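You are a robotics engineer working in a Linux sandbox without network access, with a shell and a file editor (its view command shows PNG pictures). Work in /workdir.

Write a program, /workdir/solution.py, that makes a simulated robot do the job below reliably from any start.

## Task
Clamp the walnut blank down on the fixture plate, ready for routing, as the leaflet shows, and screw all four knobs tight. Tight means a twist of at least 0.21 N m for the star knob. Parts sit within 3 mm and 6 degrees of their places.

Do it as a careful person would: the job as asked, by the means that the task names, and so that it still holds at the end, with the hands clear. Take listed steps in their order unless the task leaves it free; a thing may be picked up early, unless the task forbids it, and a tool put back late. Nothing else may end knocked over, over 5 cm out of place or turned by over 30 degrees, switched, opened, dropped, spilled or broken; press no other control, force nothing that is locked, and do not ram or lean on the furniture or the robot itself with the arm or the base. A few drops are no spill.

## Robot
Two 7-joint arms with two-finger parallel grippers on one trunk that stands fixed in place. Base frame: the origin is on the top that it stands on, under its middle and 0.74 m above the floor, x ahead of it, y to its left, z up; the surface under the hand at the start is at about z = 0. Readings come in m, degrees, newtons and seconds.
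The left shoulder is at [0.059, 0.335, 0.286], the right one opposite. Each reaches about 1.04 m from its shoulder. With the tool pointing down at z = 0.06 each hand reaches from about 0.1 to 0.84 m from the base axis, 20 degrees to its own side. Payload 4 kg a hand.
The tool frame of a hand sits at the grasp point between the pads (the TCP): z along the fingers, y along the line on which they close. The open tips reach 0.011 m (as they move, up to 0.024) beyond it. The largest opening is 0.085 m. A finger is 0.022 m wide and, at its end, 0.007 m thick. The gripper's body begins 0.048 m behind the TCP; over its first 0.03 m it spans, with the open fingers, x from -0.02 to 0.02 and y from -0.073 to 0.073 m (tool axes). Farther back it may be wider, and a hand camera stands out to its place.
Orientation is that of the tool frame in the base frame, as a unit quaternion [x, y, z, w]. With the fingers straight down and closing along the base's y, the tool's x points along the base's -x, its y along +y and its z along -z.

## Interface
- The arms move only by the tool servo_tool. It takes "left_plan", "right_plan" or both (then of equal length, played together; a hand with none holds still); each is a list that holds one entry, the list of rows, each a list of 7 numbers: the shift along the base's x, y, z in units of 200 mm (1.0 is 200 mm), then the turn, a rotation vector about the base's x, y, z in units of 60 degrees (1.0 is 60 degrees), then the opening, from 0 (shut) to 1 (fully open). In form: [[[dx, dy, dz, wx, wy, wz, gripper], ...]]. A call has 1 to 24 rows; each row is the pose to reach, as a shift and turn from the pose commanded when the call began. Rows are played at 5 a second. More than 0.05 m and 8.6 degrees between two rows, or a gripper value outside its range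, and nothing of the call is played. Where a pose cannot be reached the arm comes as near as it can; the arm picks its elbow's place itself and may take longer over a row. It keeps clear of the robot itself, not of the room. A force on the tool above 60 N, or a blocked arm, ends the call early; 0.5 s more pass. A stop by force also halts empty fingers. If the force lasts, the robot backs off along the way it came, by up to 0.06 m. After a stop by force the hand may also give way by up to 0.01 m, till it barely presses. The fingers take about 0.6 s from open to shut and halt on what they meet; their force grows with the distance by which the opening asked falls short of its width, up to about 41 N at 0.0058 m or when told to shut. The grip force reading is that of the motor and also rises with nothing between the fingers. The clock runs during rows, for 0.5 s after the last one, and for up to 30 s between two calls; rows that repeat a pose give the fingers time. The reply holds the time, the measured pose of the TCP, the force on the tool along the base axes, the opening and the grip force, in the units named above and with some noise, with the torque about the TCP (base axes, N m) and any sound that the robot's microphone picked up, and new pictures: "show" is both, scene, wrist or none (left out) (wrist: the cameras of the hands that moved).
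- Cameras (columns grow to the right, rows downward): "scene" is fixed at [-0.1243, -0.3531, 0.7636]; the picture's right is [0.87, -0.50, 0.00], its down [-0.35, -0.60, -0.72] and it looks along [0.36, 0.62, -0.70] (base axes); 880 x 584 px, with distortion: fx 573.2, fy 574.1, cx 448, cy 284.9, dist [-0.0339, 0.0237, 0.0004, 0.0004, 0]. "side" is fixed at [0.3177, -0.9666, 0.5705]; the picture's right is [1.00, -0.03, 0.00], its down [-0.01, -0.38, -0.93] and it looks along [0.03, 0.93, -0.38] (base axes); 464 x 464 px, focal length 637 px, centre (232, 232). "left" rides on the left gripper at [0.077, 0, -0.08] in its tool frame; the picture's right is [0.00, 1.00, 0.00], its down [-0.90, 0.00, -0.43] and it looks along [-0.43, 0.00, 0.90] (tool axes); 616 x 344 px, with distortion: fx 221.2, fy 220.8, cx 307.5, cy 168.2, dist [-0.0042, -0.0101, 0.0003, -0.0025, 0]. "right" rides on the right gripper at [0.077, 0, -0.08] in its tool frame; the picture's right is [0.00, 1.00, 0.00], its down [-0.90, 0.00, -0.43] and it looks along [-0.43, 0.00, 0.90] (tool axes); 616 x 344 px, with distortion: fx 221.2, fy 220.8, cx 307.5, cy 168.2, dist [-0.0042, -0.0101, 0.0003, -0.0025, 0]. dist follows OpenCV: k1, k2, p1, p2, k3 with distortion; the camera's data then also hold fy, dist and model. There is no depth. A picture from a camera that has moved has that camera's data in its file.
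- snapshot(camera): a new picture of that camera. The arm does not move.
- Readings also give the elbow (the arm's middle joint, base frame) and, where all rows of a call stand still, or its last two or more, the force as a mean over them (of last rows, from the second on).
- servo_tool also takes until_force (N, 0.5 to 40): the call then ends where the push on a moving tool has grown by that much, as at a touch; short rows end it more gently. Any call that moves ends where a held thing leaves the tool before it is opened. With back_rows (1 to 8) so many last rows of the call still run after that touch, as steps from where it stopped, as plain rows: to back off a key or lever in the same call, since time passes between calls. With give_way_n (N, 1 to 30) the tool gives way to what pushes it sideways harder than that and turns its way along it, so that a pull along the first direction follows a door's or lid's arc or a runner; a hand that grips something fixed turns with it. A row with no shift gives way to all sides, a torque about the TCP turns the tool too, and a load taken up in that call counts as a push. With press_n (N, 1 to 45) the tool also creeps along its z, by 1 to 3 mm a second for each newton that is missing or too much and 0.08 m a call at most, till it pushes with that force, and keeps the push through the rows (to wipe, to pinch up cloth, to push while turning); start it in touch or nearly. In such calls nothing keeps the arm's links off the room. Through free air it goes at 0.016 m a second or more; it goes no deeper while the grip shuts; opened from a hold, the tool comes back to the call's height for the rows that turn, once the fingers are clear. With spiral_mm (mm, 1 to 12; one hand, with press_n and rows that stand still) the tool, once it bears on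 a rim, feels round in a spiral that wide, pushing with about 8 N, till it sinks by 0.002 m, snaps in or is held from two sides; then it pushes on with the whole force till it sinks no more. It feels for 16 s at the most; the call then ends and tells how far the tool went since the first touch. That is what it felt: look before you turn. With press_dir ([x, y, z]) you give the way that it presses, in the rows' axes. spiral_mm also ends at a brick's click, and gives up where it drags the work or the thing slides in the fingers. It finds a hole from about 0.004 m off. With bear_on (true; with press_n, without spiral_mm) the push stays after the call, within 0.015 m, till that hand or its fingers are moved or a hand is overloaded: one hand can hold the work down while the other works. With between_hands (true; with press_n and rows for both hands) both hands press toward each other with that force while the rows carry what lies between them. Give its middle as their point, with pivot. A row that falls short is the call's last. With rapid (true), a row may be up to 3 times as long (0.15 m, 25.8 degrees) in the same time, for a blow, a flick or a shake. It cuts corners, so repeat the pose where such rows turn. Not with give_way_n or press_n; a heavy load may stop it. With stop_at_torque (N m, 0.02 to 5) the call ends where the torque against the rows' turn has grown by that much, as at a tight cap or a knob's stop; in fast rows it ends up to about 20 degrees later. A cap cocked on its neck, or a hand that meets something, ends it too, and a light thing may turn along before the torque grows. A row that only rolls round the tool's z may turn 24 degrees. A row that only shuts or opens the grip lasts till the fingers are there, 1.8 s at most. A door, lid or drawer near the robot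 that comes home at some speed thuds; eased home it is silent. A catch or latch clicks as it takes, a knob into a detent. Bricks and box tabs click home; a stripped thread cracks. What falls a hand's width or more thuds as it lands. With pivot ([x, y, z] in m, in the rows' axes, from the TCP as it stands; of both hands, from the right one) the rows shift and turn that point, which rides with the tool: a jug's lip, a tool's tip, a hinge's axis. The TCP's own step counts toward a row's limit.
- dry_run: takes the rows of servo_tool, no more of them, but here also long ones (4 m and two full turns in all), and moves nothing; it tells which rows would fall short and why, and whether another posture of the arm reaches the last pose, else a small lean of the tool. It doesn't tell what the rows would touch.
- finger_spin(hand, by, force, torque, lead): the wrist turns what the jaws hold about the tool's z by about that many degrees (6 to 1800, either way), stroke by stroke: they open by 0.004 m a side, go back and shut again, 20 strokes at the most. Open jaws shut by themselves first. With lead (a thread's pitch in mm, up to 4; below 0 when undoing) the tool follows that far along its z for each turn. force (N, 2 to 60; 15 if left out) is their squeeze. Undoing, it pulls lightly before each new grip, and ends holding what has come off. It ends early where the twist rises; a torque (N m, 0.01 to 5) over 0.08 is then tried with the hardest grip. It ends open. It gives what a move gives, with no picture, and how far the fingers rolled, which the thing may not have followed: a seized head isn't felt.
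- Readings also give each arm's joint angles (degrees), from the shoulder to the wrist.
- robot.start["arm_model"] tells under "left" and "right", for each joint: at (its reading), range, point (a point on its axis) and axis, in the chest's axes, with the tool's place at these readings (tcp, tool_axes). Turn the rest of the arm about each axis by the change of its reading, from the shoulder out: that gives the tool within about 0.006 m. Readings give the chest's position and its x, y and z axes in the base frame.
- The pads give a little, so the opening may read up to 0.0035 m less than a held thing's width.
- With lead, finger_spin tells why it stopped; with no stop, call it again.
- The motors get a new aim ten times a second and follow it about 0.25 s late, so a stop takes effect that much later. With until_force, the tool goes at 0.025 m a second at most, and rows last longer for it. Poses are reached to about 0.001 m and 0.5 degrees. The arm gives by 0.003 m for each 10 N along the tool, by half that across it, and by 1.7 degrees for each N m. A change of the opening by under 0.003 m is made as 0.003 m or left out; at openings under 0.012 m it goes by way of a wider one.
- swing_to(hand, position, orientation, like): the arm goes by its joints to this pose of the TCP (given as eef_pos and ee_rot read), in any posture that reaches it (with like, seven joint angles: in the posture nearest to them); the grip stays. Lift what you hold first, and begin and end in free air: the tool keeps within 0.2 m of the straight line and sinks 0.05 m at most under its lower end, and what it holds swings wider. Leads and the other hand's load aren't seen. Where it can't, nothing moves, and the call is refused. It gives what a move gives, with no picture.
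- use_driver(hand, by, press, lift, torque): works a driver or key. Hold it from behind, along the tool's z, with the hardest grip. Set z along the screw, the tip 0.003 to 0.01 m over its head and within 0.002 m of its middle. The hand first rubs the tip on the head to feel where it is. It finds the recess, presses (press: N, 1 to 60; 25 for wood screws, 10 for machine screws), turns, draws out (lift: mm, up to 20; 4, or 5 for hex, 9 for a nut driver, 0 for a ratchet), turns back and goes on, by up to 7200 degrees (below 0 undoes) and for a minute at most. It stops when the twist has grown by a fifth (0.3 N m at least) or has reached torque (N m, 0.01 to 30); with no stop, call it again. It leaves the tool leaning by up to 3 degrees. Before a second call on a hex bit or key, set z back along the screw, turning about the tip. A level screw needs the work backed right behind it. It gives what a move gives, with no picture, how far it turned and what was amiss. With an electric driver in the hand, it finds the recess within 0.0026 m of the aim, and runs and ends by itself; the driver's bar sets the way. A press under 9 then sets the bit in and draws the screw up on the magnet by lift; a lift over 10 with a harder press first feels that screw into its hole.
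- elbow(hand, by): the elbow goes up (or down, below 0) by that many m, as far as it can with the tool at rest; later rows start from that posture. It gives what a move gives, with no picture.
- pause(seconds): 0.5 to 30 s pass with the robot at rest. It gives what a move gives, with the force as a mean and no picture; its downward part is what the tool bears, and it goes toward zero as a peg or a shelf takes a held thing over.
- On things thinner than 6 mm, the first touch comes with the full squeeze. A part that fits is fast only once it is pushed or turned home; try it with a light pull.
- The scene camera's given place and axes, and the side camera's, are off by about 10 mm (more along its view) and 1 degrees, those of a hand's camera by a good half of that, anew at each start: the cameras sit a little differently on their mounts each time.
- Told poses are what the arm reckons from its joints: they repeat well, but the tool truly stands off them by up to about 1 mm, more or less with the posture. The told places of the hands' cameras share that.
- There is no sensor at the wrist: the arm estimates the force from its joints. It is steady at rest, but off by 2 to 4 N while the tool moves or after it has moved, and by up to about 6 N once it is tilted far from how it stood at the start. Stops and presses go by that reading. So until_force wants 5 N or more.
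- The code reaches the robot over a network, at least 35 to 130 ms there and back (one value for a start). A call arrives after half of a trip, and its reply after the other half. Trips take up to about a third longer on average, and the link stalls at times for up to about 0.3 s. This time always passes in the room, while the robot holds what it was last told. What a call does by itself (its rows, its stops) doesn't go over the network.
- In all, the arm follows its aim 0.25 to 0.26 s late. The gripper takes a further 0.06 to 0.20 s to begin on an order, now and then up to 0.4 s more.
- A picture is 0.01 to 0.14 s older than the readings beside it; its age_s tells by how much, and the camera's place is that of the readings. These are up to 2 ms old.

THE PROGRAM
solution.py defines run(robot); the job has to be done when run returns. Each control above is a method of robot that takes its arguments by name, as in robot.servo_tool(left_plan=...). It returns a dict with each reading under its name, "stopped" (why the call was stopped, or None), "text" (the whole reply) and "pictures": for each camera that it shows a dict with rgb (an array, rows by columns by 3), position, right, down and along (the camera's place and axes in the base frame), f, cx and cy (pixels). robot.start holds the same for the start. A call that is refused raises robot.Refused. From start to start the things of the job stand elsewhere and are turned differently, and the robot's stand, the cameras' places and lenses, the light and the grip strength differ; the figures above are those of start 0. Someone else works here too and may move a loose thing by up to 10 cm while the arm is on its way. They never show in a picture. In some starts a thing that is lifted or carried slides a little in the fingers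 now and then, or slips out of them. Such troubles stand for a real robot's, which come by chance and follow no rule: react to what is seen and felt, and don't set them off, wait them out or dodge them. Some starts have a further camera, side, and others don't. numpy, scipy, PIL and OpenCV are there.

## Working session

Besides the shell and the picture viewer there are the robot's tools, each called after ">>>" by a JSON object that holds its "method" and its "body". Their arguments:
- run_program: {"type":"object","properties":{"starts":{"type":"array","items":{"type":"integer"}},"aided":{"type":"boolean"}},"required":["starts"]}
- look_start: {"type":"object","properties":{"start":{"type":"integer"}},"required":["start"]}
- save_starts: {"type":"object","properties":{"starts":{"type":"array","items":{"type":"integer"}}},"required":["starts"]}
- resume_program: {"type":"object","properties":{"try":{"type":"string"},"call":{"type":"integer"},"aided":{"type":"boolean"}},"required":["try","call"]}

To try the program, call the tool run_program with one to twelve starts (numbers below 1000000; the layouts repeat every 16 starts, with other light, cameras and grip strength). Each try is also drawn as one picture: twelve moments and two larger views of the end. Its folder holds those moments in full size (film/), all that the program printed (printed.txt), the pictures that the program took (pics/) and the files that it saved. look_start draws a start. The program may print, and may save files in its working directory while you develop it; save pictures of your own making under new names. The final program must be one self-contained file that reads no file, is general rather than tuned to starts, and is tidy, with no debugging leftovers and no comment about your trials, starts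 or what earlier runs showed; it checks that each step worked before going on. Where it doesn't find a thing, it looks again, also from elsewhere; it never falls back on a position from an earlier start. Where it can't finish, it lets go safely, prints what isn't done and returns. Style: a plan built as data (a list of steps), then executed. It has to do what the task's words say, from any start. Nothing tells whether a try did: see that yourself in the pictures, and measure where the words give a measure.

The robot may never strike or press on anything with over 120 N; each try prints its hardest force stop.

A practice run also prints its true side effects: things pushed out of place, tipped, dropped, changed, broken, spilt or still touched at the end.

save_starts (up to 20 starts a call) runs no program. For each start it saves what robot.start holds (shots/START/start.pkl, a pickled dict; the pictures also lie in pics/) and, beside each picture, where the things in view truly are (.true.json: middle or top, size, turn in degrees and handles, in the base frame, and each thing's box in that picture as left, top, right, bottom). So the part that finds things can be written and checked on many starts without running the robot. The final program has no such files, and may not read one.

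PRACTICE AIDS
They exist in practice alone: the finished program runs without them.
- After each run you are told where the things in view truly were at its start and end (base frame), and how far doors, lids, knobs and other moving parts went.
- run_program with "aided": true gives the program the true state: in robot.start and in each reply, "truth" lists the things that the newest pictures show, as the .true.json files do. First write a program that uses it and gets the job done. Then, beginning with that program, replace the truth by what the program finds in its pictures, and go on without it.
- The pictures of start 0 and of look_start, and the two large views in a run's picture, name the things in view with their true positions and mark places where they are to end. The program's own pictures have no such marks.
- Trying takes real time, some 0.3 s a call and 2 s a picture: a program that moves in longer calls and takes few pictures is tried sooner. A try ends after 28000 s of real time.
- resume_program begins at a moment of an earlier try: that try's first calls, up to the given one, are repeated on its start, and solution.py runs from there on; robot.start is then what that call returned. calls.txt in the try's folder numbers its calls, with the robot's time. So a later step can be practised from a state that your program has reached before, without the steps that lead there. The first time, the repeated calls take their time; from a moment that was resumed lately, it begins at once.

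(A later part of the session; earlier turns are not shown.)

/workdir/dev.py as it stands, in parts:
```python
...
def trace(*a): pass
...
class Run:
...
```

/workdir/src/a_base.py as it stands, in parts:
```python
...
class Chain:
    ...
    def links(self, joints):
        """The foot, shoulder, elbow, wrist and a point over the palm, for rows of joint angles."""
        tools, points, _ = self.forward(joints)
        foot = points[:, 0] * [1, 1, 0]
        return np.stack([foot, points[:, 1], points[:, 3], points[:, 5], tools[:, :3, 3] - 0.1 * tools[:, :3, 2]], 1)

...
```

```bash
cd /workdir && cat t30.py && cat dev.py && cat all8.sh t8.py && cat p_drop.py mkprobe.py && python3 build.py
```

```text
from t8 import *
def plan_out(job,at,kind):
    b,pl,out=job.bench,job.planner,[]
    for n in range(6):
        t0=time.time()
        try: m=pl.next_move(kind,job.active)
        except Trouble as e: out.append('FAIL');break
        if isinstance(m,Slide):
            out.append('slide%s%.0f/%d°%s'%(m.hand[0].upper(),m.cost,lean(m.tool),(m.shift[:2]*1e3).round()));m.thing.pose=shifted(m.thing.pose,m.shift);continue
        h=m.take.hand;T=m.take.tool(m.thing.pose);sl=isinstance(m.goal,Slot);G=b.plate@m.goal.pose if sl else m.goal
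        out.append('%s%.0f %d°>%d° w%.0f %s %.0fs'%(h[0].upper(),m.cost,lean(T),lean(m.leave.tool(G)),m.take.grasp.width*1e3,'SEAT' if sl else 'tilt%.0f'%np.degrees(np.arccos(G[2,2])),time.time()-t0));m.thing.pose=G;job.active=h
        if sl: break
    return out
for s in map(int,sys.argv[1:]):
  for kind in ('pin','block','strap','knob'):
    for r,rest in enumerate(RESTS[kind]):
        if r==0 and kind!='pin': continue
        job,at=setup(s);b=job.bench;rng=np.random.default_rng(s*10+r)
        order=list(COUNTS);th=b.loose(kind)[rng.integers(COUNTS[kind])]
        for k in order[:order.index(kind)+1]:
            for t,sl in zip([t for t in b.loose(k) if t is not th],[sl for sl in b.slots if sl.kind==k]): t.pose=b.plate@sl.pose;sl.thing=t
        th.pose=flat_pose(*(th.middle[:2]+[0.04*(kind=='pin'),0]),0,rng.uniform(0,6.28))@rest
        print(s,kind,r,(th.middle[:2]*1e3).round(),plan_out(job,at,kind),flush=True)
import glob,pickle,time,json,sys
for f in sorted(glob.glob('/workdir/src/[a-y]_*.py')): exec(compile(open(f).read(),f,'exec'))
np.set_printoptions(precision=2,suppress=True,linewidth=160)
def tool_of(e,h): return pose(e[h+'_eef_pos'],Rotation.from_quat(e[h+'_ee_rot']).as_matrix())
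_st=pickle.load(open('/workdir/shots/0/start.pkl','rb'));CH={h:Chain(_st['arm_model'][h],np.array(_st['chest position'])) for h in HANDS}
def views_of(e,mounts):
    V=[]
    for h in HANDS:
        if h in e['pictures']:
            arms=[]
            for g in HANDS:
                L=CH[g].links(np.radians(e[g+'_joint angles']))[0]
                arms+=[rod(L[k],L[k+1],ARM_RADIUS) for k in range(3 if g==h else 4)]
                if g!=h: arms+=[s.at(tool_of(e,g)) for s in finger_solids(0.085)+[PALM]+HOUSINGS[:4]]
            V.append(View(e['pictures'][h],h,tool_of(e,h),e[h+'_finger_gap'],mounts,arms))
    return V
def load(path):
    log=pickle.load(open(path,'rb'));mounts={h:np.zeros(6) for h in HANDS};V=[]
    for e in log: V+=views_of(e,mounts)
    return V,mounts,log
def draw(view,items=(),solids=(),scale=2,gain=1.0,crop=None,size=None):
    im=np.clip(view.rgb[...,::-1]*gain,0,255).astype(np.uint8);o=np.zeros(2)
    if crop is not None:
        c,half=crop;c=np.clip(np.round(c).astype(int),half,view.size-half);o=c-half
        im=im[o[1]:o[1]+2*half,o[0]:o[0]+2*half]
        if size: scale=size/(2*half)
    im=cv2.resize(im,None,fx=scale,fy=scale,interpolation=cv2.INTER_CUBIC)
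    f=lambda p:np.round(((p-o)+0.5)*scale-0.5).astype(int)
    for it in items:
        sh=SHAPES[it[0]] if isinstance(it[0],str) else it[0];P=it[1];col=it[2] if len(it)>2 else (0,255,0)
        ch,_=sh.outline(carry(inverse(P),view.camera[:3,3]));pts=carry(P,sh.points[ch]);pts=pts[view.sees(pts)]
        if len(pts):
            for p in f(view.project(pts)[0]): cv2.circle(im,tuple(map(int,p)),1 if scale>2.5 else 0,col,-1)
    for s in solids:
        cs=s.corners[carry(inverse(view.camera),s.corners)[:,2]>0.005]
        if len(cs)>2: cv2.polylines(im,[cv2.convexHull(f(view.project(cs)[0]).astype(np.int32))],True,(0,255,255),1)
    return im
def grid(ims,cols,out='/workdir/v/a.png'):
    h=max(i.shape[0] for i in ims);w=max(i.shape[1] for i in ims);M=np.zeros((h*((len(ims)+cols-1)//cols),w*cols,3),np.uint8)
    for k,i in enumerate(ims): M[(k//cols)*h:(k//cols)*h+i.shape[0],(k%cols)*w:(k%cols)*w+i.shape[1]]=i if i.ndim==3 else i[...,None]
    cv2.imwrite(out,M)
def truth(s):
    T={}
    for f in glob.glob(f'/workdir/shots/{s%16}/pics/*.true.json'):
        for t in json.load(open(f))['things']: T[(t['name'],tuple(t['centre']))]=t
    out=[]
    for t in T.values():
        k={'strap clamp':'strap','star knob':'knob','heel block':'block','walnut blank':'blank','locating pin':'pin'}.get(t['name'])
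        if not k: continue
        P=flat_pose(*t['centre'][:2],0.004 if k=='pin' else 0,(t['yaw']+{'strap':-90,'knob':90}.get(k,0))*DEG)
        if k=='strap': P=P@flat_pose(0.0065,0)
        out.append((k,P))
    return out
def yaw_of(P): return np.degrees(np.arctan2(P[1,0],P[0,0]))
def note(*a): pass
def trace(*a): pass
PLATES={0:(.37,.22),1:(.32,-.03),2:(.32,-.03),3:(.32,-.03),4:(.32,-.03),5:(.32,-.03),6:(.32,-.03),7:(.32,.07),8:(.32,-.03),9:(.32,.07),10:(.32,-.13),11:(.32,-.03),12:(.32,-.13),13:(.37,.22),14:(.37,.42),15:(.32,-.03)}
class Run:
    def __init__(s,name):
        s.dir=glob.glob(f'/workdir/runs/{name}')[0];s.start,s.trace,s.states=pickle.load(open(s.dir+'/trace.pkl','rb'))
        s.mounts={h:s.states[-1]['mounts'][h].copy() for h in HANDS}
        s.calls=[k+1 for k,r in enumerate(s.trace) if r['pictures']]
    def views(s,k):
        r=dict(s.start if k==0 else s.trace[k-1]);P={}
        n=0 if k==0 else s.calls.index(k)+1
        for h,p in r['pictures'].items():
            if h in HANDS:
                f=s.dir+'/pics/%s_%s.png'%(sorted({x.split('/')[-1].split('_')[0] for x in glob.glob(s.dir+'/pics/*.png')},key=int)[n],h);P[h]=dict(p,rgb=cv2.imread(f)[...,::-1])
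        r['pictures']=P;return views_of(r,s.mounts)
    def view(s,k): return s.views(k)[0]
    def bench(s,call):
        st=[x for x in s.states if x['call']<=call][-1];b=Bench([CH[h].shoulder[:2] for h in HANDS]);b.plate,b.plates,b.walls=st['plate'],st['plates'],st['walls']
        b.leaflet=None if st['leaflet'] is None else Thing('leaflet',st['leaflet']);b.holder=None if st['holder'] is None else Thing('holder',st['holder'])
        b.things=[Thing(k,p) for k,p in st['things']]
        for sl,i in zip(b.slots,st['slots']): sl.thing=None if i is None else b.things[i]
        v=b.clutter.votes;v[...,1]=2*np.unpackbits(st['clutter'])[:v[...,0].size].reshape(v.shape[:-1]);return b
NAME={'locating pin':'pin','walnut blank':'blank','heel block':'block','strap clamp':'strap','star knob':'knob'}
def true_things(r):
    out=[]
    for t in r.get('truth',[]):
        k=NAME.get(t['name'])
        if k:
            P=flat_pose(*t['centre'],(t['yaw']+{'strap':-90,'knob':90}.get(k,0))*DEG)@pose(-SHAPES[k].middle);out.append((k,P,t))
    return out
def calls_with(R,word): return [int(l[1:].split()[0]) for l in open(R.dir+'/notes.txt') if l[0]=='#' and word in l]
def recal(R):
    plates={}
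    ks=calls_with(R,' sighting ');V=[R.view(k) for k in ks];P0=R.states[1]['plate']
    for h in HANDS:
        R.mounts[h][:]=0;S=[]
        for v in V:
            if v.hand==h:
                seen=sight_plate(v,P0,0.03,np.arange(-2,3,2)*DEG)
                if seen.support>0.65 and seen.visible>0.45: S.append((v.told,seen))
        m,plates[h],d=calibrate(S,P0);R.mounts[h][:]=m
    return plates
class FakeRobot:
    class Refused(Exception): pass
    def __init__(s,start): s.start=start
def job_at(R,call):
    job=Job(FakeRobot(dict(_st,arm_model=R.start['arm_model'])));st=[x for x in R.states if x['call']<=call][-1]
    job.bench=job.planner.bench=R.bench(call);job.planner.parks=st['parks'];job.active=st['active'];job.arms.opening=dict(st['opening']);job.arms.reading=dict(R.trace[call-1]);job.arms.mounts=R.mounts
    return job
(OMP_NUM_THREADS=1 python3 t8.py 0 1 2 3 4 5 6 7 > v/o1.txt 2>&1 & OMP_NUM_THREADS=1 python3 t8.py 8 9 10 11 12 13 14 15 > v/o2.txt 2>&1; wait); cat v/o1.txt v/o2.txt | sed 's/v[0-9]* //g'
from dev import *
class Fake:
    class Refused(Exception): pass
    def __init__(s): s.start=dict(_st0)
_st0=pickle.load(open('shots/0/start.pkl','rb'))
def setup(s):
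    job=Job(Fake());b=job.bench;px,py=PLATES[s]
    b.plate=flat_pose(px,py);b.plates=dict.fromkeys(HANDS,b.plate);b.walls=np.array([px+0.375,py+0.725])
    L={0:([.615,.255],-90),14:([.624,.4985],-87.3)}.get(s)
    for f in glob.glob(f'shots/{s}/pics/*.true.json')+glob.glob(f'shots/{s+32}/pics/*.true.json'):
        for t in json.load(open(f))['things']:
            if t['name']=='fixture leaflet': L=(t['centre'][:2],t['yaw'])
    b.leaflet=Thing('leaflet',flat_pose(*L[0],0,(L[1]+90)*DEG)@flat_pose(-0.0965,0))
    b.things=[Thing(k,p) for k,p in truth(s)]
    pins=[t.pose for t in b.things if t.kind=='pin']
    if len(pins)==2: b.holder=Thing('holder',flat_pose(*((pins[0]+pins[1])/2)[:2,3],0,np.pi/2))
    g=b.clutter.grid;P=g.points(0)[...,:2]-[px,py]
    for c,r,h in (((0.08,-0.448),0.04,0.14),((-0.07,-0.45),0.054,0.025)):
        for k,z in enumerate(Clutter.LEVELS):
            if z<h: b.clutter.votes[k][np.linalg.norm(P-c,axis=2)<r]=[0,2]
    job.planner.choose_parks()
    def at(h,T):
        q=job.arms.chains[h].solve(T)[0][0];r=job.arms.reading
        r[h+'_eef_pos']=T[:3,3];r[h+'_ee_rot']=Rotation.from_matrix(T[:3,:3]).as_quat();r[h+'_joint angles']=np.degrees(q)
    for h in HANDS: at(h,job.planner.parks[h])
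    return job,at
def lean(T): return round(np.degrees(np.arccos(min(1,-T[2,2]))))
if __name__=='__main__':
  for s in map(int,sys.argv[1:]):
    job,at=setup(s);b=job.bench;pl=job.planner;out=[];t0=time.time();rows=0
    def go(h,T,*a):
        global rows
        o=HANDS[h=='left']
        if flat_distance(job.arms.tool(o),pl.parks[o])>0.01: go2(o,pl.parks[o])
        job.active=h;return go2(h,T,*a)
    def go2(h,T,*a):
        global rows
        p=sum(pl.route(h,T,*a),[]);rows+=len(spaced([job.arms.tool(h)]+p,0.04,7.8*DEG));at(h,T);return max(x[2,3] for x in p)
    try:
      for h in HANDS:
        E=[]
        for d in (0.3,0.28,0.3):
            T,c=pl.vantage(h,b.plate[:3,3]+[0,0,.024],d,E);E.append(T);out.append('v%.0f'%c)
            if np.isfinite(c): go(h,T)
      for kind in COUNTS:
        out.append('| '+kind+('?%d'%b.missing(kind) if b.missing(kind) else ''))
        while b.loose(kind):
            m=pl.next_move(kind,job.active)
            if isinstance(m,Slide):
                out.append('slide%s%.0f/%d°%s'%(m.hand[0].upper(),m.cost,lean(m.tool),(m.shift[:2]*1e3).round()));m.thing.pose=shifted(m.thing.pose,m.shift);continue
            h=m.take.hand;T=m.take.tool(m.thing.pose)
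            job.arms.opening[h]=m.take.opening;job.arms.reading[h+'_finger_gap']=m.take.opening
            go(h,raised(T,HOVER));sl=isinstance(m.goal,Slot);G=b.plate@m.goal.pose if sl else m.goal;T2=m.leave.tool(G)
            at(h,raised(T,0.018));job.arms.opening[h]=0;job.arms.reading[h+'_finger_gap']=m.take.grasp.width
            L=Load(m.thing,m.take,inverse(T)@m.thing.pose);L.hold_as(m.leave)
            z=go(h,raised(T2,0.014+(m.goal.entry if sl else 0)),L)
            m.thing.pose=G;at(h,raised(T2,0.05))
            if sl: m.goal.thing=m.thing
            out.append('%s%.0f%s%s%s'%(h[0].upper(),m.cost,'' if sl else '>',('/%d°'%lean(T) if lean(T) else ''),'w' if m.take.grasp.width>0.07 else '')+('^%.0f'%(z*100) if z>0.18 else ''))
    except Trouble as e: out.append(str(e))
    print(s,' '.join(out),'rows',rows,'%.0fs'%(time.time()-t0),'%dMB'%(__import__('resource').getrusage(0).ru_maxrss/1024),flush=True)

def drop(job, kind, where):
    arms, bench, planner = job.arms, job.bench, job.planner
    rng = np.random.default_rng(int(arms.reading["t"] * 10))
    try:
        fallen = getattr(job, "fallen", []); job.fallen = fallen
        options = []
        for thing in bench.loose(kind):
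            if thing in fallen: continue
            for hand in HANDS:
                costs, hold = planner.hold_costs(hand, kind, [thing.pose], bench.space(thing), SYMMETRIES[kind], grasps_of(kind))
                options.append((costs.min() + 2 * (hand != job.active), thing, hold(0, np.argmin(costs))))
        _, thing, hold = min(options, key=lambda o: o[0])
        job.pick(thing, hold)
        hand, tool = hold.hand, arms.tool(hold.hand)
        space = bench.space(thing)
        toward = unit((bench.plate[:3, 3] - tool[:3, 3]) * [1, 1, 0])
        if where == "bench": spot = tool[:3, 3] + toward * rng.uniform(0.0, 0.04)
        elif where == "edge":
            local = carry(inverse(bench.plate), tool[:3, 3]); k = max(abs(local[0]) / 0.105, abs(local[1]) / 0.125)
            spot = carry(bench.plate, local / k) + toward * rng.uniform(-0.012, 0.004)
        else: spot = bench.plate[:3, 3] + [rng.uniform(-0.07, 0.03), rng.uniform(-0.08, 0.08), 0]
        goal = pose((*spot[:2], 0.1), turn(tool[:3, 1] * rng.uniform(-35, 35) * DEG) @ tool[:3, :3])
        depths, lows, _ = space.overlaps(goal[None], np.vstack([hand_points(85, 30), job.load.points()]))
        goal = raised(goal, max(depths[0, [2, 6]].max(), -lows[0]) + rng.uniform(0.025, 0.05))
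        job.go(hand, goal, look=False)
        arms.held = job.load = None
        bench.forget(thing, goal[:3, 3])
        arms.set_opening(hand, OPEN)
        checkpoint(job, -1); note("DROP", kind, where, goal[:3, 3] * 1000)
        views = []
        for distance in (0.22, 0.26, 0.22):
            view = job.look_at(goal[:3, 3] * [1, 1, 0], distance, earlier=[v.tool for v in views])
            if view: views.append(view); note("  DROPVIEW", kind)
        name = {"pin": "locating pin", "blank": "walnut blank", "block": "heel block", "strap": "strap clamp", "knob": "star knob"}[kind]
        for t in arms.reading["truth"]:
            if t["name"] == name and all(np.linalg.norm(o.middle - t["centre"]) > 0.008 for o in bench.things):
                note("  DROPTRUTH", kind, t["centre"], t["yaw"], t["tilt"])
                other = Thing(kind, flat_pose(*t["centre"]) @ pose(-SHAPES[kind].middle)); fallen.append(other); bench.things.append(other)
                bench.clutter.votes[:5, np.linalg.norm(bench.clutter.grid.points(0)[..., :2] - t["centre"][:2], axis=2) < SHAPES[kind].radius * (kind != "blank")] = [0, 2]
    except Trouble as trouble:
        note("TROUBLE", trouble); job.empty_hand()

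_DROPS = [("pin", "bench"), ("block", "bench"), ("strap", "edge"), ("knob", "bench"), ("block", "edge"), ("pin", "plate"), ("knob", "plate"), ("strap", "bench"), ("block", "plate"), ("knob", "edge"), ("strap", "plate"), ("blank", "edge")]
PLAN = PLAN[:4] + [("drop", drop, d) for d in _DROPS]
import glob,sys
s=''.join(open(f).read() for f in sorted(glob.glob('/workdir/src/[a-y]_*.py')))
s+=open(sys.argv[1]).read()
s+=open('/workdir/src/z_dev.py').read()
compile(s,'solution.py','exec');open('/workdir/solution.py','w').write(s)
2250 lines
```

>>> {"method": "run_program", "body": {"starts": [138,145,146,147], "aided": true}}

```text
start 138: the program ran to its end; ended at 1757 s after 521 calls; force stops 0; side effects: none; picture: runs/023_start138/film.png
truly, at the start (base frame, m): locating pin middle [0.21, 0.186, 0.029], turned -90.0 degrees; locating pin middle [0.21, 0.134, 0.029], turned -90.0 degrees; walnut blank middle [0.36, 0.056, 0.01], turned -7.0 degrees; heel block middle [0.129, 0.265, 0.017], turned -4.0 degrees; strap clamp middle [0.287, -0.326, 0.006], turned -17.0 degrees; heel block middle [0.507, 0.229, 0.017], turned -131.0 degrees; strap clamp middle [0.251, -0.481, 0.006], turned 118.0 degrees; heel block middle [0.416, 0.237, 0.017], turned 55.0 degrees; strap clamp middle [0.369, -0.497, 0.006], turned -89.0 degrees; heel block middle [0.261, 0.157, 0.017], turned 170.0 degrees; strap clamp middle [0.444, -0.063, 0.006], turned -11.0 degrees; star knob middle [0.347, -0.414, 0.014], turned 113.0 degrees; star knob middle [0.144, -0.141, 0.014], turned 168.0 degrees; star knob middle [0.229, -0.396, 0.014], turned -167.0 degrees; star knob middle [0.445, -0.192, 0.014], turned -104.0 degrees; fixture leaflet middle [0.584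, -0.13, 0.133], turned -90.0 degrees
truly, at the end (base frame, m): locating pin middle [0.32, -0.214, 0.035], turned -135.0 degrees; locating pin middle [0.32, -0.046, 0.035], turned -112.0 degrees; walnut blank middle [0.32, -0.13, 0.034], turned 90.0 degrees; heel block middle [0.24, -0.175, 0.034], turned -90.0 degrees; strap clamp middle [0.266, -0.085, 0.049], turned 90.0 degrees; heel block middle [0.4, -0.175, 0.034], turned -90.0 degrees; strap clamp middle [0.267, -0.175, 0.049], turned 90.0 degrees; heel block middle [0.401, -0.084, 0.034], turned -90.0 degrees; strap clamp middle [0.373, -0.085, 0.049], turned -89.0 degrees; heel block middle [0.24, -0.085, 0.034], turned 90.0 degrees; strap clamp middle [0.374, -0.176, 0.049], turned -90.0 degrees; star knob middle [0.347, -0.414, 0.014], turned 113.0 degrees; star knob middle [0.368, -0.175, 0.074], turned 152.0 degrees; star knob middle [0.229, -0.396, 0.014], turned -167.0 degrees; star knob middle [0.445, -0.192, 0.014], turned -104.0 degrees; pale stave middle [0.213, -0.695, 0.067], turned -180.0 degrees
Trying again: the part slipped out of the fingers.
Trying again: the left arm was stopped: stopped in row 4 (left hand): the arm was blocked; the commanded pose is now the measured one.
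Trying again: the left arm was stopped: stopped in row 3 (left hand): the arm was blocked; the commanded pose is now the measured one.
Trying again: the left arm was stopped: stopped in row 4 (left hand): the arm was blocked (upper arm on something outside); the commanded pose is now the measured one.
Trying again: the left arm was stopped: stopped in row 4 (left hand): the arm was blocked; the commanded pose is now the measured one.
Trying again: the left arm was stopped: stopped in row 3 (left hand): the arm was blocked; the commanded pose is now the measured one.
Trying again: the left arm was stopped: stopped in row 4 (left hand): the arm was blocked (upper arm on something outside); the commanded pose is now the measured one.
Trying again: the left arm was stopped: stopped in row 4 (left hand): the arm was blocked; the commanded pose is now the measured one.
Trying again: the left arm was stopped: stopped in row 4 (left hand): the arm was blocked (upper arm on something outside); the commanded pose is now the measured one.
Trying again: the left arm was stopped: stopped in row 3 (left hand): the arm was blocked; the commanded pose is now the measured one.
Trying again: the left arm was stopped: stopped in row 4 (left hand): the arm was blocked (upper arm on something outside); the commanded pose is now the measured one.
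Trying again: the left arm was stopped: stopped in row 4 (left hand): the arm was blocked (upper arm on something outside); the commanded pose is now the measured one.
Stopped: a knob would not go to its place. Not done: fit knob 1 of 4, fit knob 2 of 4, fit knob 3 of 4, fit knob 4 of 4, check the finished work.
real 2010 cpu 453 sim 1756

start 145: the program ran to its end; ended at 1213 s after 274 calls; force stops 0; side effects: none; picture: runs/023_start145/film.png
truly, at the start (base frame, m): locating pin middle [0.21, 0.286, 0.029], turned -90.0 degrees; locating pin middle [0.21, 0.234, 0.029], turned -90.0 degrees; walnut blank middle [0.343, 0.337, 0.01], turned 18.0 degrees; heel block middle [0.072, 0.055, 0.017], turned -160.0 degrees; strap clamp middle [0.23, -0.238, 0.006], turned -58.0 degrees; heel block middle [0.07, 0.112, 0.017], turned 33.0 degrees; strap clamp middle [0.114, -0.176, 0.006], turned 39.0 degrees; heel block middle [0.515, 0.257, 0.017], turned -157.0 degrees; strap clamp middle [0.113, -0.03, 0.006], turned 74.0 degrees; heel block middle [0.185, 0.144, 0.017], turned -87.0 degrees; strap clamp middle [0.357, -0.196, 0.006], turned -102.0 degrees; star knob middle [0.382, -0.349, 0.014], turned -79.0 degrees; star knob middle [0.202, -0.344, 0.014], turned 43.0 degrees; star knob middle [0.296, -0.342, 0.014], turned 47.0 degrees; star knob middle [0.563, -0.296, 0.014], turned 77.0 degrees; steel liner middle [0.4, -0.478, 0.064], turned -90.0 degrees
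truly, at the end (base frame, m): locating pin middle [0.32, -0.114, 0.035], turned -112.0 degrees; locating pin middle [0.32, 0.054, 0.035], turned -112.0 degrees; walnut blank middle [0.32, -0.029, 0.034], turned -90.0 degrees; heel block middle [0.24, 0.015, 0.033], turned -90.0 degrees; strap clamp middle [0.374, 0.015, 0.049], turned -90.0 degrees; heel block middle [0.4, -0.075, 0.033], turned 90.0 degrees; strap clamp middle [0.266, -0.075, 0.049], turned 90.0 degrees; heel block middle [0.24, -0.075, 0.033], turned -90.0 degrees; strap clamp middle [0.267, 0.014, 0.049], turned 90.0 degrees; heel block middle [0.4, 0.015, 0.033], turned 90.0 degrees; strap clamp middle [0.374, -0.075, 0.049], turned -90.0 degrees; star knob middle [0.272, 0.015, 0.068], turned 16.0 degrees; star knob middle [0.368, 0.015, 0.068], turned 95.0 degrees; star knob middle [0.272, -0.075, 0.068], turned 83.0 degrees; star knob middle [0.368, -0.075, 0.068], turned -62.0 degrees; pale stave middle [0.213, -0.595, 0.067], turned -180.0 degrees
Trying again: the right arm cannot get to the block that way.
The blank is clamped and all four knobs are tight.
real 1301 cpu 69 sim 1213

start 146: the program ran to its end; ended at 153 s after 39 calls; force stops 0; side effects: none; picture: runs/023_start146/film.png
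truly, at the start (base frame, m): locating pin middle [0.21, 0.286, 0.029], turned -90.0 degrees; locating pin middle [0.21, 0.234, 0.029], turned -90.0 degrees; walnut blank middle [0.328, 0.152, 0.01], turned 2.0 degrees; heel block middle [0.434, 0.257, 0.017], turned -33.0 degrees; strap clamp middle [0.125, -0.025, 0.006], turned -29.0 degrees; heel block middle [0.542, 0.222, 0.017], turned -155.0 degrees; strap clamp middle [0.256, -0.34, 0.006], turned -85.0 degrees; heel block middle [0.178, 0.15, 0.017], turned 150.0 degrees; strap clamp middle [0.054, -0.13, 0.006], turned 171.0 degrees; heel block middle [0.031, 0.193, 0.017], turned 115.0 degrees; strap clamp middle [0.515, -0.326, 0.006], turned -8.0 degrees; star knob middle [0.166, -0.17, 0.014], turned 19.0 degrees; star knob middle [0.123, -0.232, 0.014], turned -69.0 degrees; star knob middle [0.167, -0.114, 0.014], turned 92.0 degrees; star knob middle [0.152, -0.354, 0.014], turned -35.0 degrees; fixture leaflet middle [0.574, -0.048, 0.133], turned -89.0 degrees
truly, at the end (base frame, m): locating pin middle [0.21, 0.286, 0.029], turned -90.0 degrees; locating pin middle [0.21, 0.234, 0.029], turned -90.0 degrees; walnut blank middle [0.328, 0.152, 0.01], turned 2.0 degrees; heel block middle [0.434, 0.257, 0.017], turned -33.0 degrees; strap clamp middle [0.125, -0.025, 0.006], turned -29.0 degrees; heel block middle [0.542, 0.222, 0.017], turned -155.0 degrees; strap clamp middle [0.256, -0.34, 0.006], turned -85.0 degrees; heel block middle [0.178, 0.15, 0.017], turned 150.0 degrees; strap clamp middle [0.054, -0.13, 0.006], turned 171.0 degrees; heel block middle [0.031, 0.193, 0.017], turned 115.0 degrees; strap clamp middle [0.515, -0.326, 0.006], turned -8.0 degrees; star knob middle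 [0.166, -0.17, 0.014], turned 19.0 degrees; star knob middle [0.123, -0.232, 0.014], turned -69.0 degrees; star knob middle [0.167, -0.114, 0.014], turned 92.0 degrees; star knob middle [0.152, -0.354, 0.014], turned -35.0 degrees; pale stave middle [0.213, -0.595, 0.067], turned -180.0 degrees
Stopped: the right arm has no clear way. Not done: find the parts, fit pin 1 of 2, fit pin 2 of 2, fit blank 1 of 1, fit block 1 of 4, fit block 2 of 4, fit block 3 of 4, fit block 4 of 4, fit strap 1 of 4, fit strap 2 of 4, fit strap 3 of 4, fit strap 4 of 4, fit knob 1 of 4, fit knob 2 of 4, fit knob 3 of 4, fit knob 4 of 4, check the finished work.
real 172 cpu 36 sim 153

start 147: the program ran to its end; ended at 698 s after 265 calls; force stops 1, the hardest at 60 N; side effects: none; picture: runs/023_start147/film.png
truly, at the start (base frame, m): locating pin middle [0.21, 0.286, 0.029], turned -90.0 degrees; locating pin middle [0.21, 0.234, 0.029], turned -90.0 degrees; walnut blank middle [0.421, 0.349, 0.01], turned 10.0 degrees; heel block middle [0.087, 0.102, 0.017], turned 28.0 degrees; strap clamp middle [0.21, -0.208, 0.006], turned 50.0 degrees; heel block middle [0.277, 0.219, 0.017], turned -172.0 degrees; strap clamp middle [0.182, -0.099, 0.006], turned 17.0 degrees; heel block middle [0.185, 0.411, 0.017], turned -60.0 degrees; strap clamp middle [0.111, -0.165, 0.006], turned -166.0 degrees; heel block middle [0.403, 0.196, 0.017], turned -132.0 degrees; strap clamp middle [0.39, -0.381, 0.006], turned 148.0 degrees; star knob middle [0.325, -0.245, 0.014], turned 4.0 degrees; star knob middle [0.109, -0.259, 0.014], turned 173.0 degrees; star knob middle [0.261, -0.294, 0.014], turned -79.0 degrees; star knob middle [0.41, -0.274, 0.014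], turned -95.0 degrees; fixture leaflet middle [0.579, -0.067, 0.133], turned -90.0 degrees
truly, at the end (base frame, m): locating pin middle [0.32, -0.114, 0.035], turned -112.0 degrees; locating pin middle [0.32, 0.054, 0.035], turned -112.0 degrees; walnut blank middle [0.32, -0.031, 0.034], turned -90.0 degrees; heel block middle [0.24, 0.015, 0.034], turned -90.0 degrees; strap clamp middle [0.266, -0.074, 0.049], turned 90.0 degrees; heel block middle [0.4, 0.015, 0.034], turned 90.0 degrees; strap clamp middle [0.374, -0.074, 0.049], turned -91.0 degrees; heel block middle [0.24, -0.075, 0.034], turned 90.0 degrees; strap clamp middle [0.373, 0.014, 0.049], turned -91.0 degrees; heel block middle [0.4, -0.075, 0.034], turned 90.0 degrees; strap clamp middle [0.266, 0.015, 0.049], turned 90.0 degrees; star knob middle [0.368, 0.015, 0.074], turned -90.0 degrees; star knob middle [0.109, -0.259, 0.014], turned 173.0 degrees; star knob middle [0.261, -0.294, 0.014], turned -79.0 degrees; star knob middle [0.41, -0.274, 0.014], turned -95.0 degrees; pale stave middle [0.213, -0.595, 0.067], turned -180.0 degrees
Trying again: the left arm was stopped: stopped in row 2 (left hand): the force on the tool passed its limit at 60 N (the readings are from after the stop); the commanded pose is now the measured one.
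Stopped: a knob is not in sight. Not done: fit knob 1 of 4, fit knob 2 of 4, fit knob 3 of 4, fit knob 4 of 4, check the finished work.
real 774 cpu 102 sim 698
```

```bash
cd /workdir && echo ---146 && tail -12 runs/023_start146/notes.txt | cut -c1-220; echo ---147 && grep -n "STEP fit knob 1" runs/023_start147/notes.txt; sed -n '/STEP fit knob 1/,$p' runs/023_start147/notes.txt | head -30 | cut -c1-260; echo ---138; sed -n '/STEP fit knob 1/,$p' runs/023_start138/notes.txt | head -50 | cut -c1-260
```

```text
---146
#32   vantage right [201.13 215.87 133.48] 2.07
#33   vantage right [200.47 193.7  113.68] 3.0
#34   vantage right [234.43 320.34 113.68] 3.53
#35      candidate block [211.   285.17  55.71] (np.float32(0.04), array([0.22, 0.07, 0.  , 1.  ]))
#35      candidate block [210.86 233.86  56.  ] (np.float32(0.04), array([0.26, 0.07, 0.  , 1.  ]))
#35      candidate block [128.12 208.53  94.73] (np.float64(0.0), array([ 0.29,  0.15, 48.46,  1.  ]))
#35      candidate block [ 29.91 197.01  27.64] (np.float64(0.42), array([0.69, 0.4 , 0.05, 1.15]))
#35      candidate block [ 35.31 175.35  28.1 ] (np.float64(0.24), array([0.39, 0.4 , 0.23, 1.15]))
#35    stray ('block', array([ 31.62, 192.96,  16.58]), np.float64(0.42), 'tilt 0')
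#35   vantage right [  0.86 192.88 160.69] 1.44
#37    straighten right [-11.   -8.8  51.7 107.2   7.2  78.3  -9.1] 0.0 149.1
#39    straightened [-70.8  -3.8  -0.7 105.9   0.1  77.9   0.1] 153.4
---147
209:#196 STEP fit knob 1 of 4 459.0
#196 STEP fit knob 1 of 4 459.0
#196  move knob left [ 324.06 -244.33   13.5 ] -> [48. 45. 55.] cost 0.1 lean [0] 30.0 40.0
#196    straighten left [ 19.7  54.9 -64.6  87.2  51.5  71.4  88.4] 0.04 459.0
#198    straightened [ 52.9  34.    0.6  85.3  -0.2  60.8 128.3] 470.8
#199    refit knob 0.84 [1.11 0.37 0.  ] -0.4
#202    at grasp [-0.37  0.35  0.22 -0.02  0.14 -0.06]
#203    gap 30.0 30.0
#205    slide knob 0.5
#205    aim 0.67 [-0.29  0.06  0.31]
#207     settle [-0.15 -0.14  0.41]
#208       call servo_tool stopped in row 4 (left hand): the force on the tool changed by as much as was asked; the commanded pose now lies on the row's line, as far along as the tool got []
#208    down [ 0.08 -0.43 -8.01 -0.18  0.35  0.23] touched
#210    pull [ 0.95 -0.44  5.41] [-0.1  0.1  0. ] [4.8, -1.3, -7.3]
#212       call servo_tool stopped in row 2 (left hand): the force on the tool passed its limit at 60 N (the readings are from after the stop); the commanded pose is now the measured one []
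#212  TROUBLE the left arm was stopped: stopped in row 2 (left hand): the force on the tool passed its limit at 60 N (the readings are from after the stop); the commanded pose is now the measured one
#213       call servo_tool stopped in row 5 (left hand): the held thing left the tool; the commanded pose is now the measured one []
#213   vantage left [329.31   4.08 144.16] 1.13
#214   vantage left [343.99  53.61 113.7 ] 3.04
#215   vantage left [377.68 -73.61 113.92] 3.78
#216      candidate knob [367.28  26.89  80.9 ] (np.float32(0.16), array([0.23, 0.61, 0.  , 1.  ]))
#216      candidate knob [360.54  14.69  98.49] (np.float64(0.34), array([0.49, 0.74, 3.3 , 1.  ]))
#216      candidate knob [492.4  -93.61  95.3 ] (np.float64(0.04), array([0.32, 0.19, 9.18, 1.  ]))
#216      candidate knob [518.56 -35.33  76.41] (np.float32(0.1), array([0.32, 0.2 , 0.  , 1.  ]))
#216      candidate knob [ 499.54 -108.49   99.98] (np.float64(0.09), array([0.27, 0.21, 1.65, 1.  ]))
#216    stray ('knob', array([367.8 ,  14.91,  73.69]), np.float64(0.34), 'tilt 3')
#216   vantage left [340.92  30.71 217.85] 1.25
#216    straighten left [ 79.7  46.2  49.4  89.8 -38.6  62.3 -80.6] 0.03 509.2
#218    straightened [  51.9   36.3    0.7   86.6   -0.9   57.  -110.9] 522.1
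#219   vantage left [431.99 -35.9  187.61] 3.15
#220   vantage left [303.62  65.72 187.61] 4.42
---138
#207 STEP fit knob 1 of 4 470.5
#207  move knob left [ 143.98 -141.69   13.5 ] -> [ 48. -45.  55.] cost 2.1 lean [0] 30.0 40.0
#208    straighten right [-11.2  -8.7  51.9 107.2   6.8  78.3  -8.8] 0.0 481.9
#210    straightened [-71.3  -3.6  -1.2 105.8   0.1  78.    0.1] 486.2
#211    refit knob 0.84 [-0.36  0.45  0.  ] 0.4
#214    at grasp [-0.33  0.09  0.02  0.12  0.23 -0.53]
#215    gap 30.0 30.0
#217    slide knob 0.5
#217    aim 0.8 [-0.01  0.08  0.15]
#219     settle [-0.39 -0.07  0.74]
#220     settle [ 0.21  0.03 -0.66]
#221       call servo_tool stopped in row 5 (left hand): the force on the tool changed by as much as was asked; the commanded pose now lies on the row's line, as far along as the tool got []
#221    down [-0.51 -0.32 -5.55 -0.31 -0.1   0.1 ] touched
#223    pull [ 0.91 -0.07  4.64] [0. 0. 0.] [2.9, -0.7, -5.8]
#225       call servo_tool stopped in row 16 (left hand): the held thing left the tool; the commanded pose is now the measured one []
#225  TROUBLE the part slipped out of the fingers
#225   vantage left [ 352.11 -148.32  144.13] 0.77
#226   vantage left [ 398.5  -251.37  113.63] 3.1
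#227   vantage left [ 449.69 -165.13  113.63] 4.14
#228      candidate knob [ 373.03 -173.47   89.41] (np.float64(0.25), array([0.31, 0.62, 0.18, 1.15]))
#228      candidate knob [ 364.46 -157.94   60.1 ] (np.float32(0.13), array([0.23, 0.44, 0.  , 1.  ]))
#228      candidate knob [ 355.08 -167.14   72.72] (np.float32(0.25), array([0.38, 0.56, 0.  , 1.  ]))
#228      candidate knob [501.87 -97.34  85.03] (np.float64(0.1), array([0.37, 0.19, 2.54, 1.  ]))
#228      candidate knob [497.21 -85.23  98.09] (np.float32(0.03), array([0.27, 0.04, 0.  , 1.15]))
#228    stray ('knob', array([ 360.83, -171.51,   72.39]), np.float32(0.25), 'tilt 67')
#228   vantage left [ 352.77 -201.87  144.13] 1.36
#229   vantage left [ 301.95 -224.25  113.63] 2.91
#230   vantage left [ 318.55 -108.95  113.63] 3.43
#231      candidate knob [ 367.84 -184.14   91.78] (np.float64(0.25), array([0.36, 0.5 , 0.84, 1.15]))
#231      candidate knob [ 511.67 -184.24   71.87] (np.float32(0.14), array([0.4 , 0.22, 0.  , 1.  ]))
#231      candidate knob [ 511.88 -195.56   86.13] (np.float32(0.11), array([0.34, 0.2 , 0.  , 1.  ]))
#231    stray ('knob', array([ 367.54, -175.98,   69.46]), np.float64(0.25), 'tilt 0')
#231   vantage left [230.53 186.12 133.48] 3.48
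#232   vantage left [251.09 181.11 113.84] 5.82
#232    straighten left [-26.6  40.6 -69.  125.7  20.8  54.9 109.1] 0.0 554.3
#234    straightened [ 20.9  20.6   0.6 127.2 -17.6  54.3 158. ] 559.3
#235   vantage left [200.82  93.09 113.63] 5.57
#236    stray None
#236   vantage left [413.63 153.77 144.13] 1.7
#236    straighten left [103.3  20.9  56.  135.  -29.7  36.4 -54.6] 0.0 568.0
#238    straightened [ 59.6  15.4   0.5 133.3   0.1  31.4 -89.2] 572.5
#239   vantage left [363.74 138.96 113.63] 3.07
#240   vantage left [472.29  94.43 113.84] 3.82
#241      candidate knob [518.88 -80.97  62.67] (np.float32(0.09), array([0.41, 0.1 , 0.  , 1.15]))
#241      candidate knob [523.06 -60.23  70.76] (np.float32(0.08), array([0.36, 0.09, 0.  , 1.15]))
#241      candidate knob [511.63 -47.93  83.14] (np.float32(0.08), array([0.36, 0.09, 0.  , 1.15]))
#241    stray ('knob', array([520.66, -81.06,  76.47]), np.float32(0.09), 'tilt 90')
#241   vantage left [ 201.15 -376.07  133.48] 1.87
#241    straighten left [  1.5  43.8 -46.3  95.9  36.9  56.5 104.1] 0.0 582.6
#243    straightened [ 28.4  34.7  -1.7  97.    1.3  48.1 134.4] 591.4
```

```bash
cd /workdir && sed -n '/STEP fit knob 1/,$p' runs/023_start145/notes.txt | head -60 | cut -c1-220
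```

```text
#199 STEP fit knob 1 of 4 448.8
#199  move knob left [ 200.06 -344.45   13.5 ] -> [48. 45. 55.] cost 1.0 lean [0] 30.0 40.0
#200    refit knob 0.91 [1.88 0.46 0.  ] 0.7
#203    at grasp [-0.39 -0.16  0.62  0.08  0.23 -0.21]
#204    gap 29.7 30.0
#206    slide knob 0.5
#206    aim 0.73 [ 0.1  -0.14 -0.13]
#208       call servo_tool stopped in row 5 (left hand): the force on the tool changed by as much as was asked; the commanded pose now lies on the row's line, as far along as the tool got []
#208    down [-0.61 -0.25 -5.67  0.03  0.12 -0.09] touched
#210       call servo_tool stopped in row 6 (left hand): the force on the tool changed by as much as was asked; the commanded pose now lies on the row's line, as far along as the tool got []
#210    pull [ 1.63 -0.77  4.77] [0. 0. 0.] [2.3, -3.0, 0.0]
#211    spin [0.53 0.23 1.57] 540.1 780.0 5 44.8
#212       call finger_spin the twist at the wrist rose to the torque asked for []
#212    spin [ 0.83 -0.27 -0.83] 619.5 784.0 7 44.8
#213       call finger_spin the twist at the wrist rose to the torque asked for []
#213    spin [ 0.63 -0.47 -1.03] 630.8 1.0 2 44.8
#215    shows knob 0.7 1.0 0.0 [-0.44  0.61 -0.19 -0.02 -0.02  2.25]
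#215 STEP fit knob 2 of 4 633.4
#215  move knob left [ 294.69 -341.91   13.5 ] -> [-48. -45.  55.] cost 2.8 lean [0] 30.0 40.0
#217    refit knob 0.91 [ 1.87 -0.26  0.  ] 0.8
#220    at grasp [-0.3   0.05  0.02 -0.12  0.05  0.05]
#221    gap 29.7 30.0
#223    slide knob 0.0
#223    aim 0.76 [-0.24 -0.08 -0.21]
#225       call servo_tool stopped in row 6 (left hand): the force on the tool changed by as much as was asked; the commanded pose now lies on the row's line, as far along as the tool got []
#225    down [ 0.07 -0.52 -5.55  0.06 -0.07 -0.12] touched
#227       call servo_tool stopped in row 6 (left hand): the force on the tool changed by as much as was asked; the commanded pose now lies on the row's line, as far along as the tool got []
#227    pull [ 0.88 -0.69  4.65] [0. 0. 0.] [2.4, -0.2, -1.4]
#228    spin [ 0.58 -0.09  1.55] 722.9 780.0 5 44.8
#229       call finger_spin the twist at the wrist rose to the torque asked for []
#229    spin [ 0.48  0.11 -1.25] 800.5 784.0 7 44.8
#230       call finger_spin the twist at the wrist rose to the torque asked for []
#230    spin [ 0.48  0.01 -1.45] 812.0 1.0 2 44.8
#232    shows knob 0.77 1.0 0.0 [ 0.14  0.16 -0.18  0.02 -0.    1.52]
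#232 STEP fit knob 3 of 4 814.6
#232  move knob right [ 380.37 -348.99   13.5 ] -> [-48.  45.  55.] cost 5.5 lean [0] 30.0 40.0
#235    refit knob 0.92 [ 0.31 -0.31  0.  ] -0.6
#238    at grasp [-0.27  0.36  0.52  0.01  0.04 -0.01]
#239    gap 29.7 30.0
#241    slide knob 0.0
#241    aim 0.72 [ 0.72  0.19 -0.43]
#243       call servo_tool stopped in row 5 (right hand): the force on the tool changed by as much as was asked; the commanded pose now lies on the row's line, as far along as the tool got []
#243    down [-0.09  0.2  -6.06  0.1  -0.09 -0.23] touched
#245       call servo_tool stopped in row 6 (right hand): the force on the tool changed by as much as was asked; the commanded pose now lies on the row's line, as far along as the tool got []
#245    pull [0.73 1.13 5.36] [-0.1 -0.1  0. ] [4.2, 2.0, 2.2]
#246    spin [1.73 1.03 3.06] 909.9 780.0 5 44.8
#247    spin [1.13 0.73 0.96] 969.8 730.0 5 44.8
#248       call finger_spin the twist at the wrist rose to the torque asked for []
#248    spin [0.83 0.33 1.36] 994.2 90.0 3 44.8
#249       call finger_spin the twist at the wrist rose to the torque asked for []
#249    spin [0.63 0.43 1.26] 1006.0 1.0 2 44.8
#251    shows knob 0.78 1.0 0.0 [-0.   -0.05 -0.16  0.01 -0.02  2.48]
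#251 STEP fit knob 4 of 4 1008.5
#251  move knob right [ 560.7  -295.47   13.5 ] -> [ 48. -45.  55.] cost 6.0 lean [0] 30.0 40.0
#253    refit knob 0.78 [1.29 0.09 0.  ] 0.6
#256    at grasp [-0.66  0.73  0.52  0.26 -0.01  0.13]
#257    gap 29.7 30.0
#260    slide knob 0.0
#260    aim 0.73 [ 0.8  -0.06 -0.17]
#262       call servo_tool stopped in row 5 (right hand): the force on the tool changed by as much as was asked; the commanded pose now lies on the row's line, as far along as the tool got []
```

```bash
cd /workdir && grep -n "blocked" runs/023_start138/notes.txt | head -3 | cut -c1-200; sed -n '/^#243/,$p' runs/023_start138/notes.txt | grep -v candidate | head -24 | cut -c1-200; cat tr.py
```

```text
277:#250       call servo_tool stopped in row 4 (left hand): the arm was blocked; the commanded pose is now the measured one []
278:#250  TROUBLE the left arm was stopped: stopped in row 4 (left hand): the arm was blocked; the commanded pose is now the measured one
321:#277       call servo_tool stopped in row 3 (left hand): the arm was blocked; the commanded pose is now the measured one []
#243    straightened [ 28.4  34.7  -1.7  97.    1.3  48.1 134.4] 591.4
#244   vantage left [ 222.77 -359.72  108.95] 6.58
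#245   vantage left [ 228.35 -330.45   79.51] 8.7
#246    stray ('knob', array([ 222.38, -504.2 ,   77.87]), np.float64(0.0), 'tilt 86')
#246   vantage left [ 439.83 -367.89  133.48] 1.75
#247   vantage left [ 381.92 -331.09   79.79] 5.17
#248   vantage right [ 515.72 -462.82  113.72] 3.22
#250       call servo_tool stopped in row 4 (left hand): the arm was blocked; the commanded pose is now the measured one []
#250  TROUBLE the left arm was stopped: stopped in row 4 (left hand): the arm was blocked; the commanded pose is now the measured one
#250   vantage left [ 352.11 -148.32  144.13] 1.25
#250    straighten left [ 79.9 -29.9  64.  115.3  26.9  80.  -52.5] 0.0 620.2
#252    straightened [-13.4  -4.6   2.4 113.7   0.   71.2 -12.6] 627.1
#253   vantage left [ 398.5  -251.37  113.63] 3.05
#254   vantage left [ 449.69 -165.13  113.63] 4.11
#255    stray ('knob', array([ 369.73, -175.48,   83.71]), np.float64(0.24), 'tilt 153')
#255   vantage left [ 352.77 -201.87  144.13] 1.32
#256   vantage left [ 301.95 -224.25  113.63] 2.94
#257   vantage left [ 318.55 -108.95  113.63] 3.46
#258    stray ('knob', array([ 367.7 , -175.81,   69.28]), np.float64(0.25), 'tilt 0')
#258   vantage left [230.53 186.12 133.48] 3.51
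#258    straighten left [ 34.4  46.5 -44.   88.5  35.8  59.5  47.4] 0.03 660.0
#260    straightened [58.1 36.  -2.  88.   1.4 55.7 74.9] 668.9
#261   vantage left [251.09 181.11 113.84] 6.23
#262   vantage left [200.82  93.09 113.63] 5.46
import pickle,sys,glob,numpy as np
np.set_printoptions(precision=0,suppress=True,linewidth=200)
s,t,_=pickle.load(open(glob.glob('runs/'+sys.argv[1])[0]+'/trace.pkl','rb'))
for k in range(int(sys.argv[2]),int(sys.argv[3])+1):
    r=t[k-1];a=r['arguments'];h=a.get('hand') or ('left' if 'left_plan' in a else 'right')
    x=[l for l in r['text'].split('\n') if not any(l.startswith(p) for p in('t:','left_','right_','chest','truth'))and 'allow a turn' not in l]
    print(k,r['t'],r['control'][:5],h[0],len(a[h+'_plan'][0]) if h+'_plan' in a else '',np.array(r[h+'_eef_pos'])*1000,np.array(r[h+'_joint angles']),round(r[h+'_finger_gap']*1000,1),np.array(r[h+'_ft_force']),' '.join(x)[:int(sys.argv[4]) if len(sys.argv)>4 else 200])
```

```bash
cd /workdir && python3 tr.py 023_start138 247 252 200; python3 - <<'E'
from dev import *
R=Run('023_start138')
for k in (249,250,277):
    r=R.trace[k-1];print(k,'L',r['left_joint angles'],r['left_elbow'],r['left_eef_pos'],'R',r['right_joint angles'],r['right_elbow'],r['right_eef_pos'])
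    print(CH['left'].links(np.radians(r['left_joint angles']))[0])
    a=r['arguments'];print(np.array(a['left_plan'][0])[:6])
print(R.states[-1]['parks']['left'][:3,3],R.states[-1]['walls'])
E
```

```text
247 608.6 servo l 11 [ 439. -368.  134.] [ 58.  63.   7.  39. -24.  59.  42.] 84.8 [ 1.  1. -0.] 
248 612.4 servo l 12 [ 382. -331.   79.] [100.  68.  52.  66. -18.  38. -55.] 84.8 [2. 1. 0.] 
249 618.8 servo l 22 [323. 307. 264.] [ 93. -20.  70. 119.  20.  70. -58.] 84.8 [ 1. -1. -0.] 
250 620.2 servo l 6 [313. 399. 293.] [ 80. -30.  64. 115.  27.  80. -52.] 84.8 [ 0. -1.  0.] the left upper arm leant on something, up to 21 N stops so far: 1 stopped in row 4 (left hand): the arm was blocked; the commanded pose is now the measured one
251 621.4 servo l 1 [313. 400. 293.] [ 80. -30.  64. 115.  27.  80. -52.] 84.8 [ 0. -1.  0.] the left upper arm leant on something, up to 10 N stops so far: 1
252 627.1 swing l  [313. 400. 293.] [-13.  -5.   2. 114.   0.  71. -13.] 84.8 [2. 0. 0.] the left upper arm leant on something, up to 15 N stops so far: 1
249 L [93.4, -20.1, 70.2, 119.0, 19.8, 69.6, -58.0] [0.0781, 0.4681, 0.683] [0.3226, 0.3066, 0.2643] R [-71.0, -3.6, -0.9, 105.8, 0.1, 78.0, 0.1] [0.0461, -0.306, 0.7058] [0.1557, -0.5927, 0.3301]
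[[0.06 0.33 0.  ]
 [0.07 0.33 0.29]
 [0.08 0.47 0.68]
 [0.33 0.31 0.57]
 [0.32 0.31 0.36]]
[[-0.08  0.16  0.05 -0.01  0.06  0.07  1.  ]
 [-0.16  0.32  0.1  -0.02  0.11  0.12  1.  ]
 [-0.25  0.48  0.11 -0.02  0.16  0.18  1.  ]
 [-0.35  0.65  0.15 -0.03  0.22  0.23  1.  ]
 [-0.45  0.81  0.18 -0.03  0.27  0.27  1.  ]
 [-0.55  0.97  0.21 -0.03  0.32  0.32  1.  ]]
250 L [79.9, -29.9, 64.0, 115.3, 26.9, 80.0, -52.5] [0.0331, 0.5328, 0.6529] [0.3131, 0.3994, 0.2928] R [-71.0, -3.6, -0.9, 105.8, 0.2, 78.0, 0.1] [0.0458, -0.3069, 0.7059] [0.1558, -0.5928, 0.3298]
[[0.06 0.33 0.  ]
 [0.07 0.33 0.29]
 [0.03 0.53 0.65]
 [0.31 0.4  0.6 ]
 [0.31 0.4  0.39]]
[[ 0.    0.18  0.05 -0.    0.    0.01  1.  ]
 [-0.02  0.37  0.11 -0.    0.    0.03  1.  ]
 [-0.07  0.55  0.16 -0.    0.    0.04  1.  ]
 [-0.14  0.72  0.22 -0.    0.    0.06  1.  ]
 [-0.1   0.81  0.33 -0.   -0.    0.06  1.  ]
 [-0.1   0.81  0.33 -0.   -0.    0.06  1.  ]]
277 L [80.5, -29.9, 64.0, 115.4, 27.1, 80.0, -53.1] [0.0349, 0.533, 0.654] [0.3133, 0.3975, 0.292] R [-70.9, -3.6, -0.8, 105.8, 0.2, 78.0, 0.2] [0.0458, -0.3069, 0.7059] [0.1556, -0.593, 0.3296]
[[0.06 0.33 0.  ]
 [0.07 0.33 0.29]
 [0.03 0.53 0.65]
 [0.31 0.4  0.6 ]
 [0.31 0.4  0.39]]
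[[-0.02  0.19  0.06 -0.    0.    0.01  1.  ]
 [-0.07  0.38  0.11 -0.    0.    0.03  1.  ]
 [-0.14  0.55  0.17 -0.    0.    0.04  1.  ]
 [-0.1   0.66  0.29 -0.   -0.    0.05  1.  ]
 [-0.1   0.66  0.29 -0.   -0.    0.05  1.  ]]
[0.3  0.47 0.33] [0.69 0.59]
```

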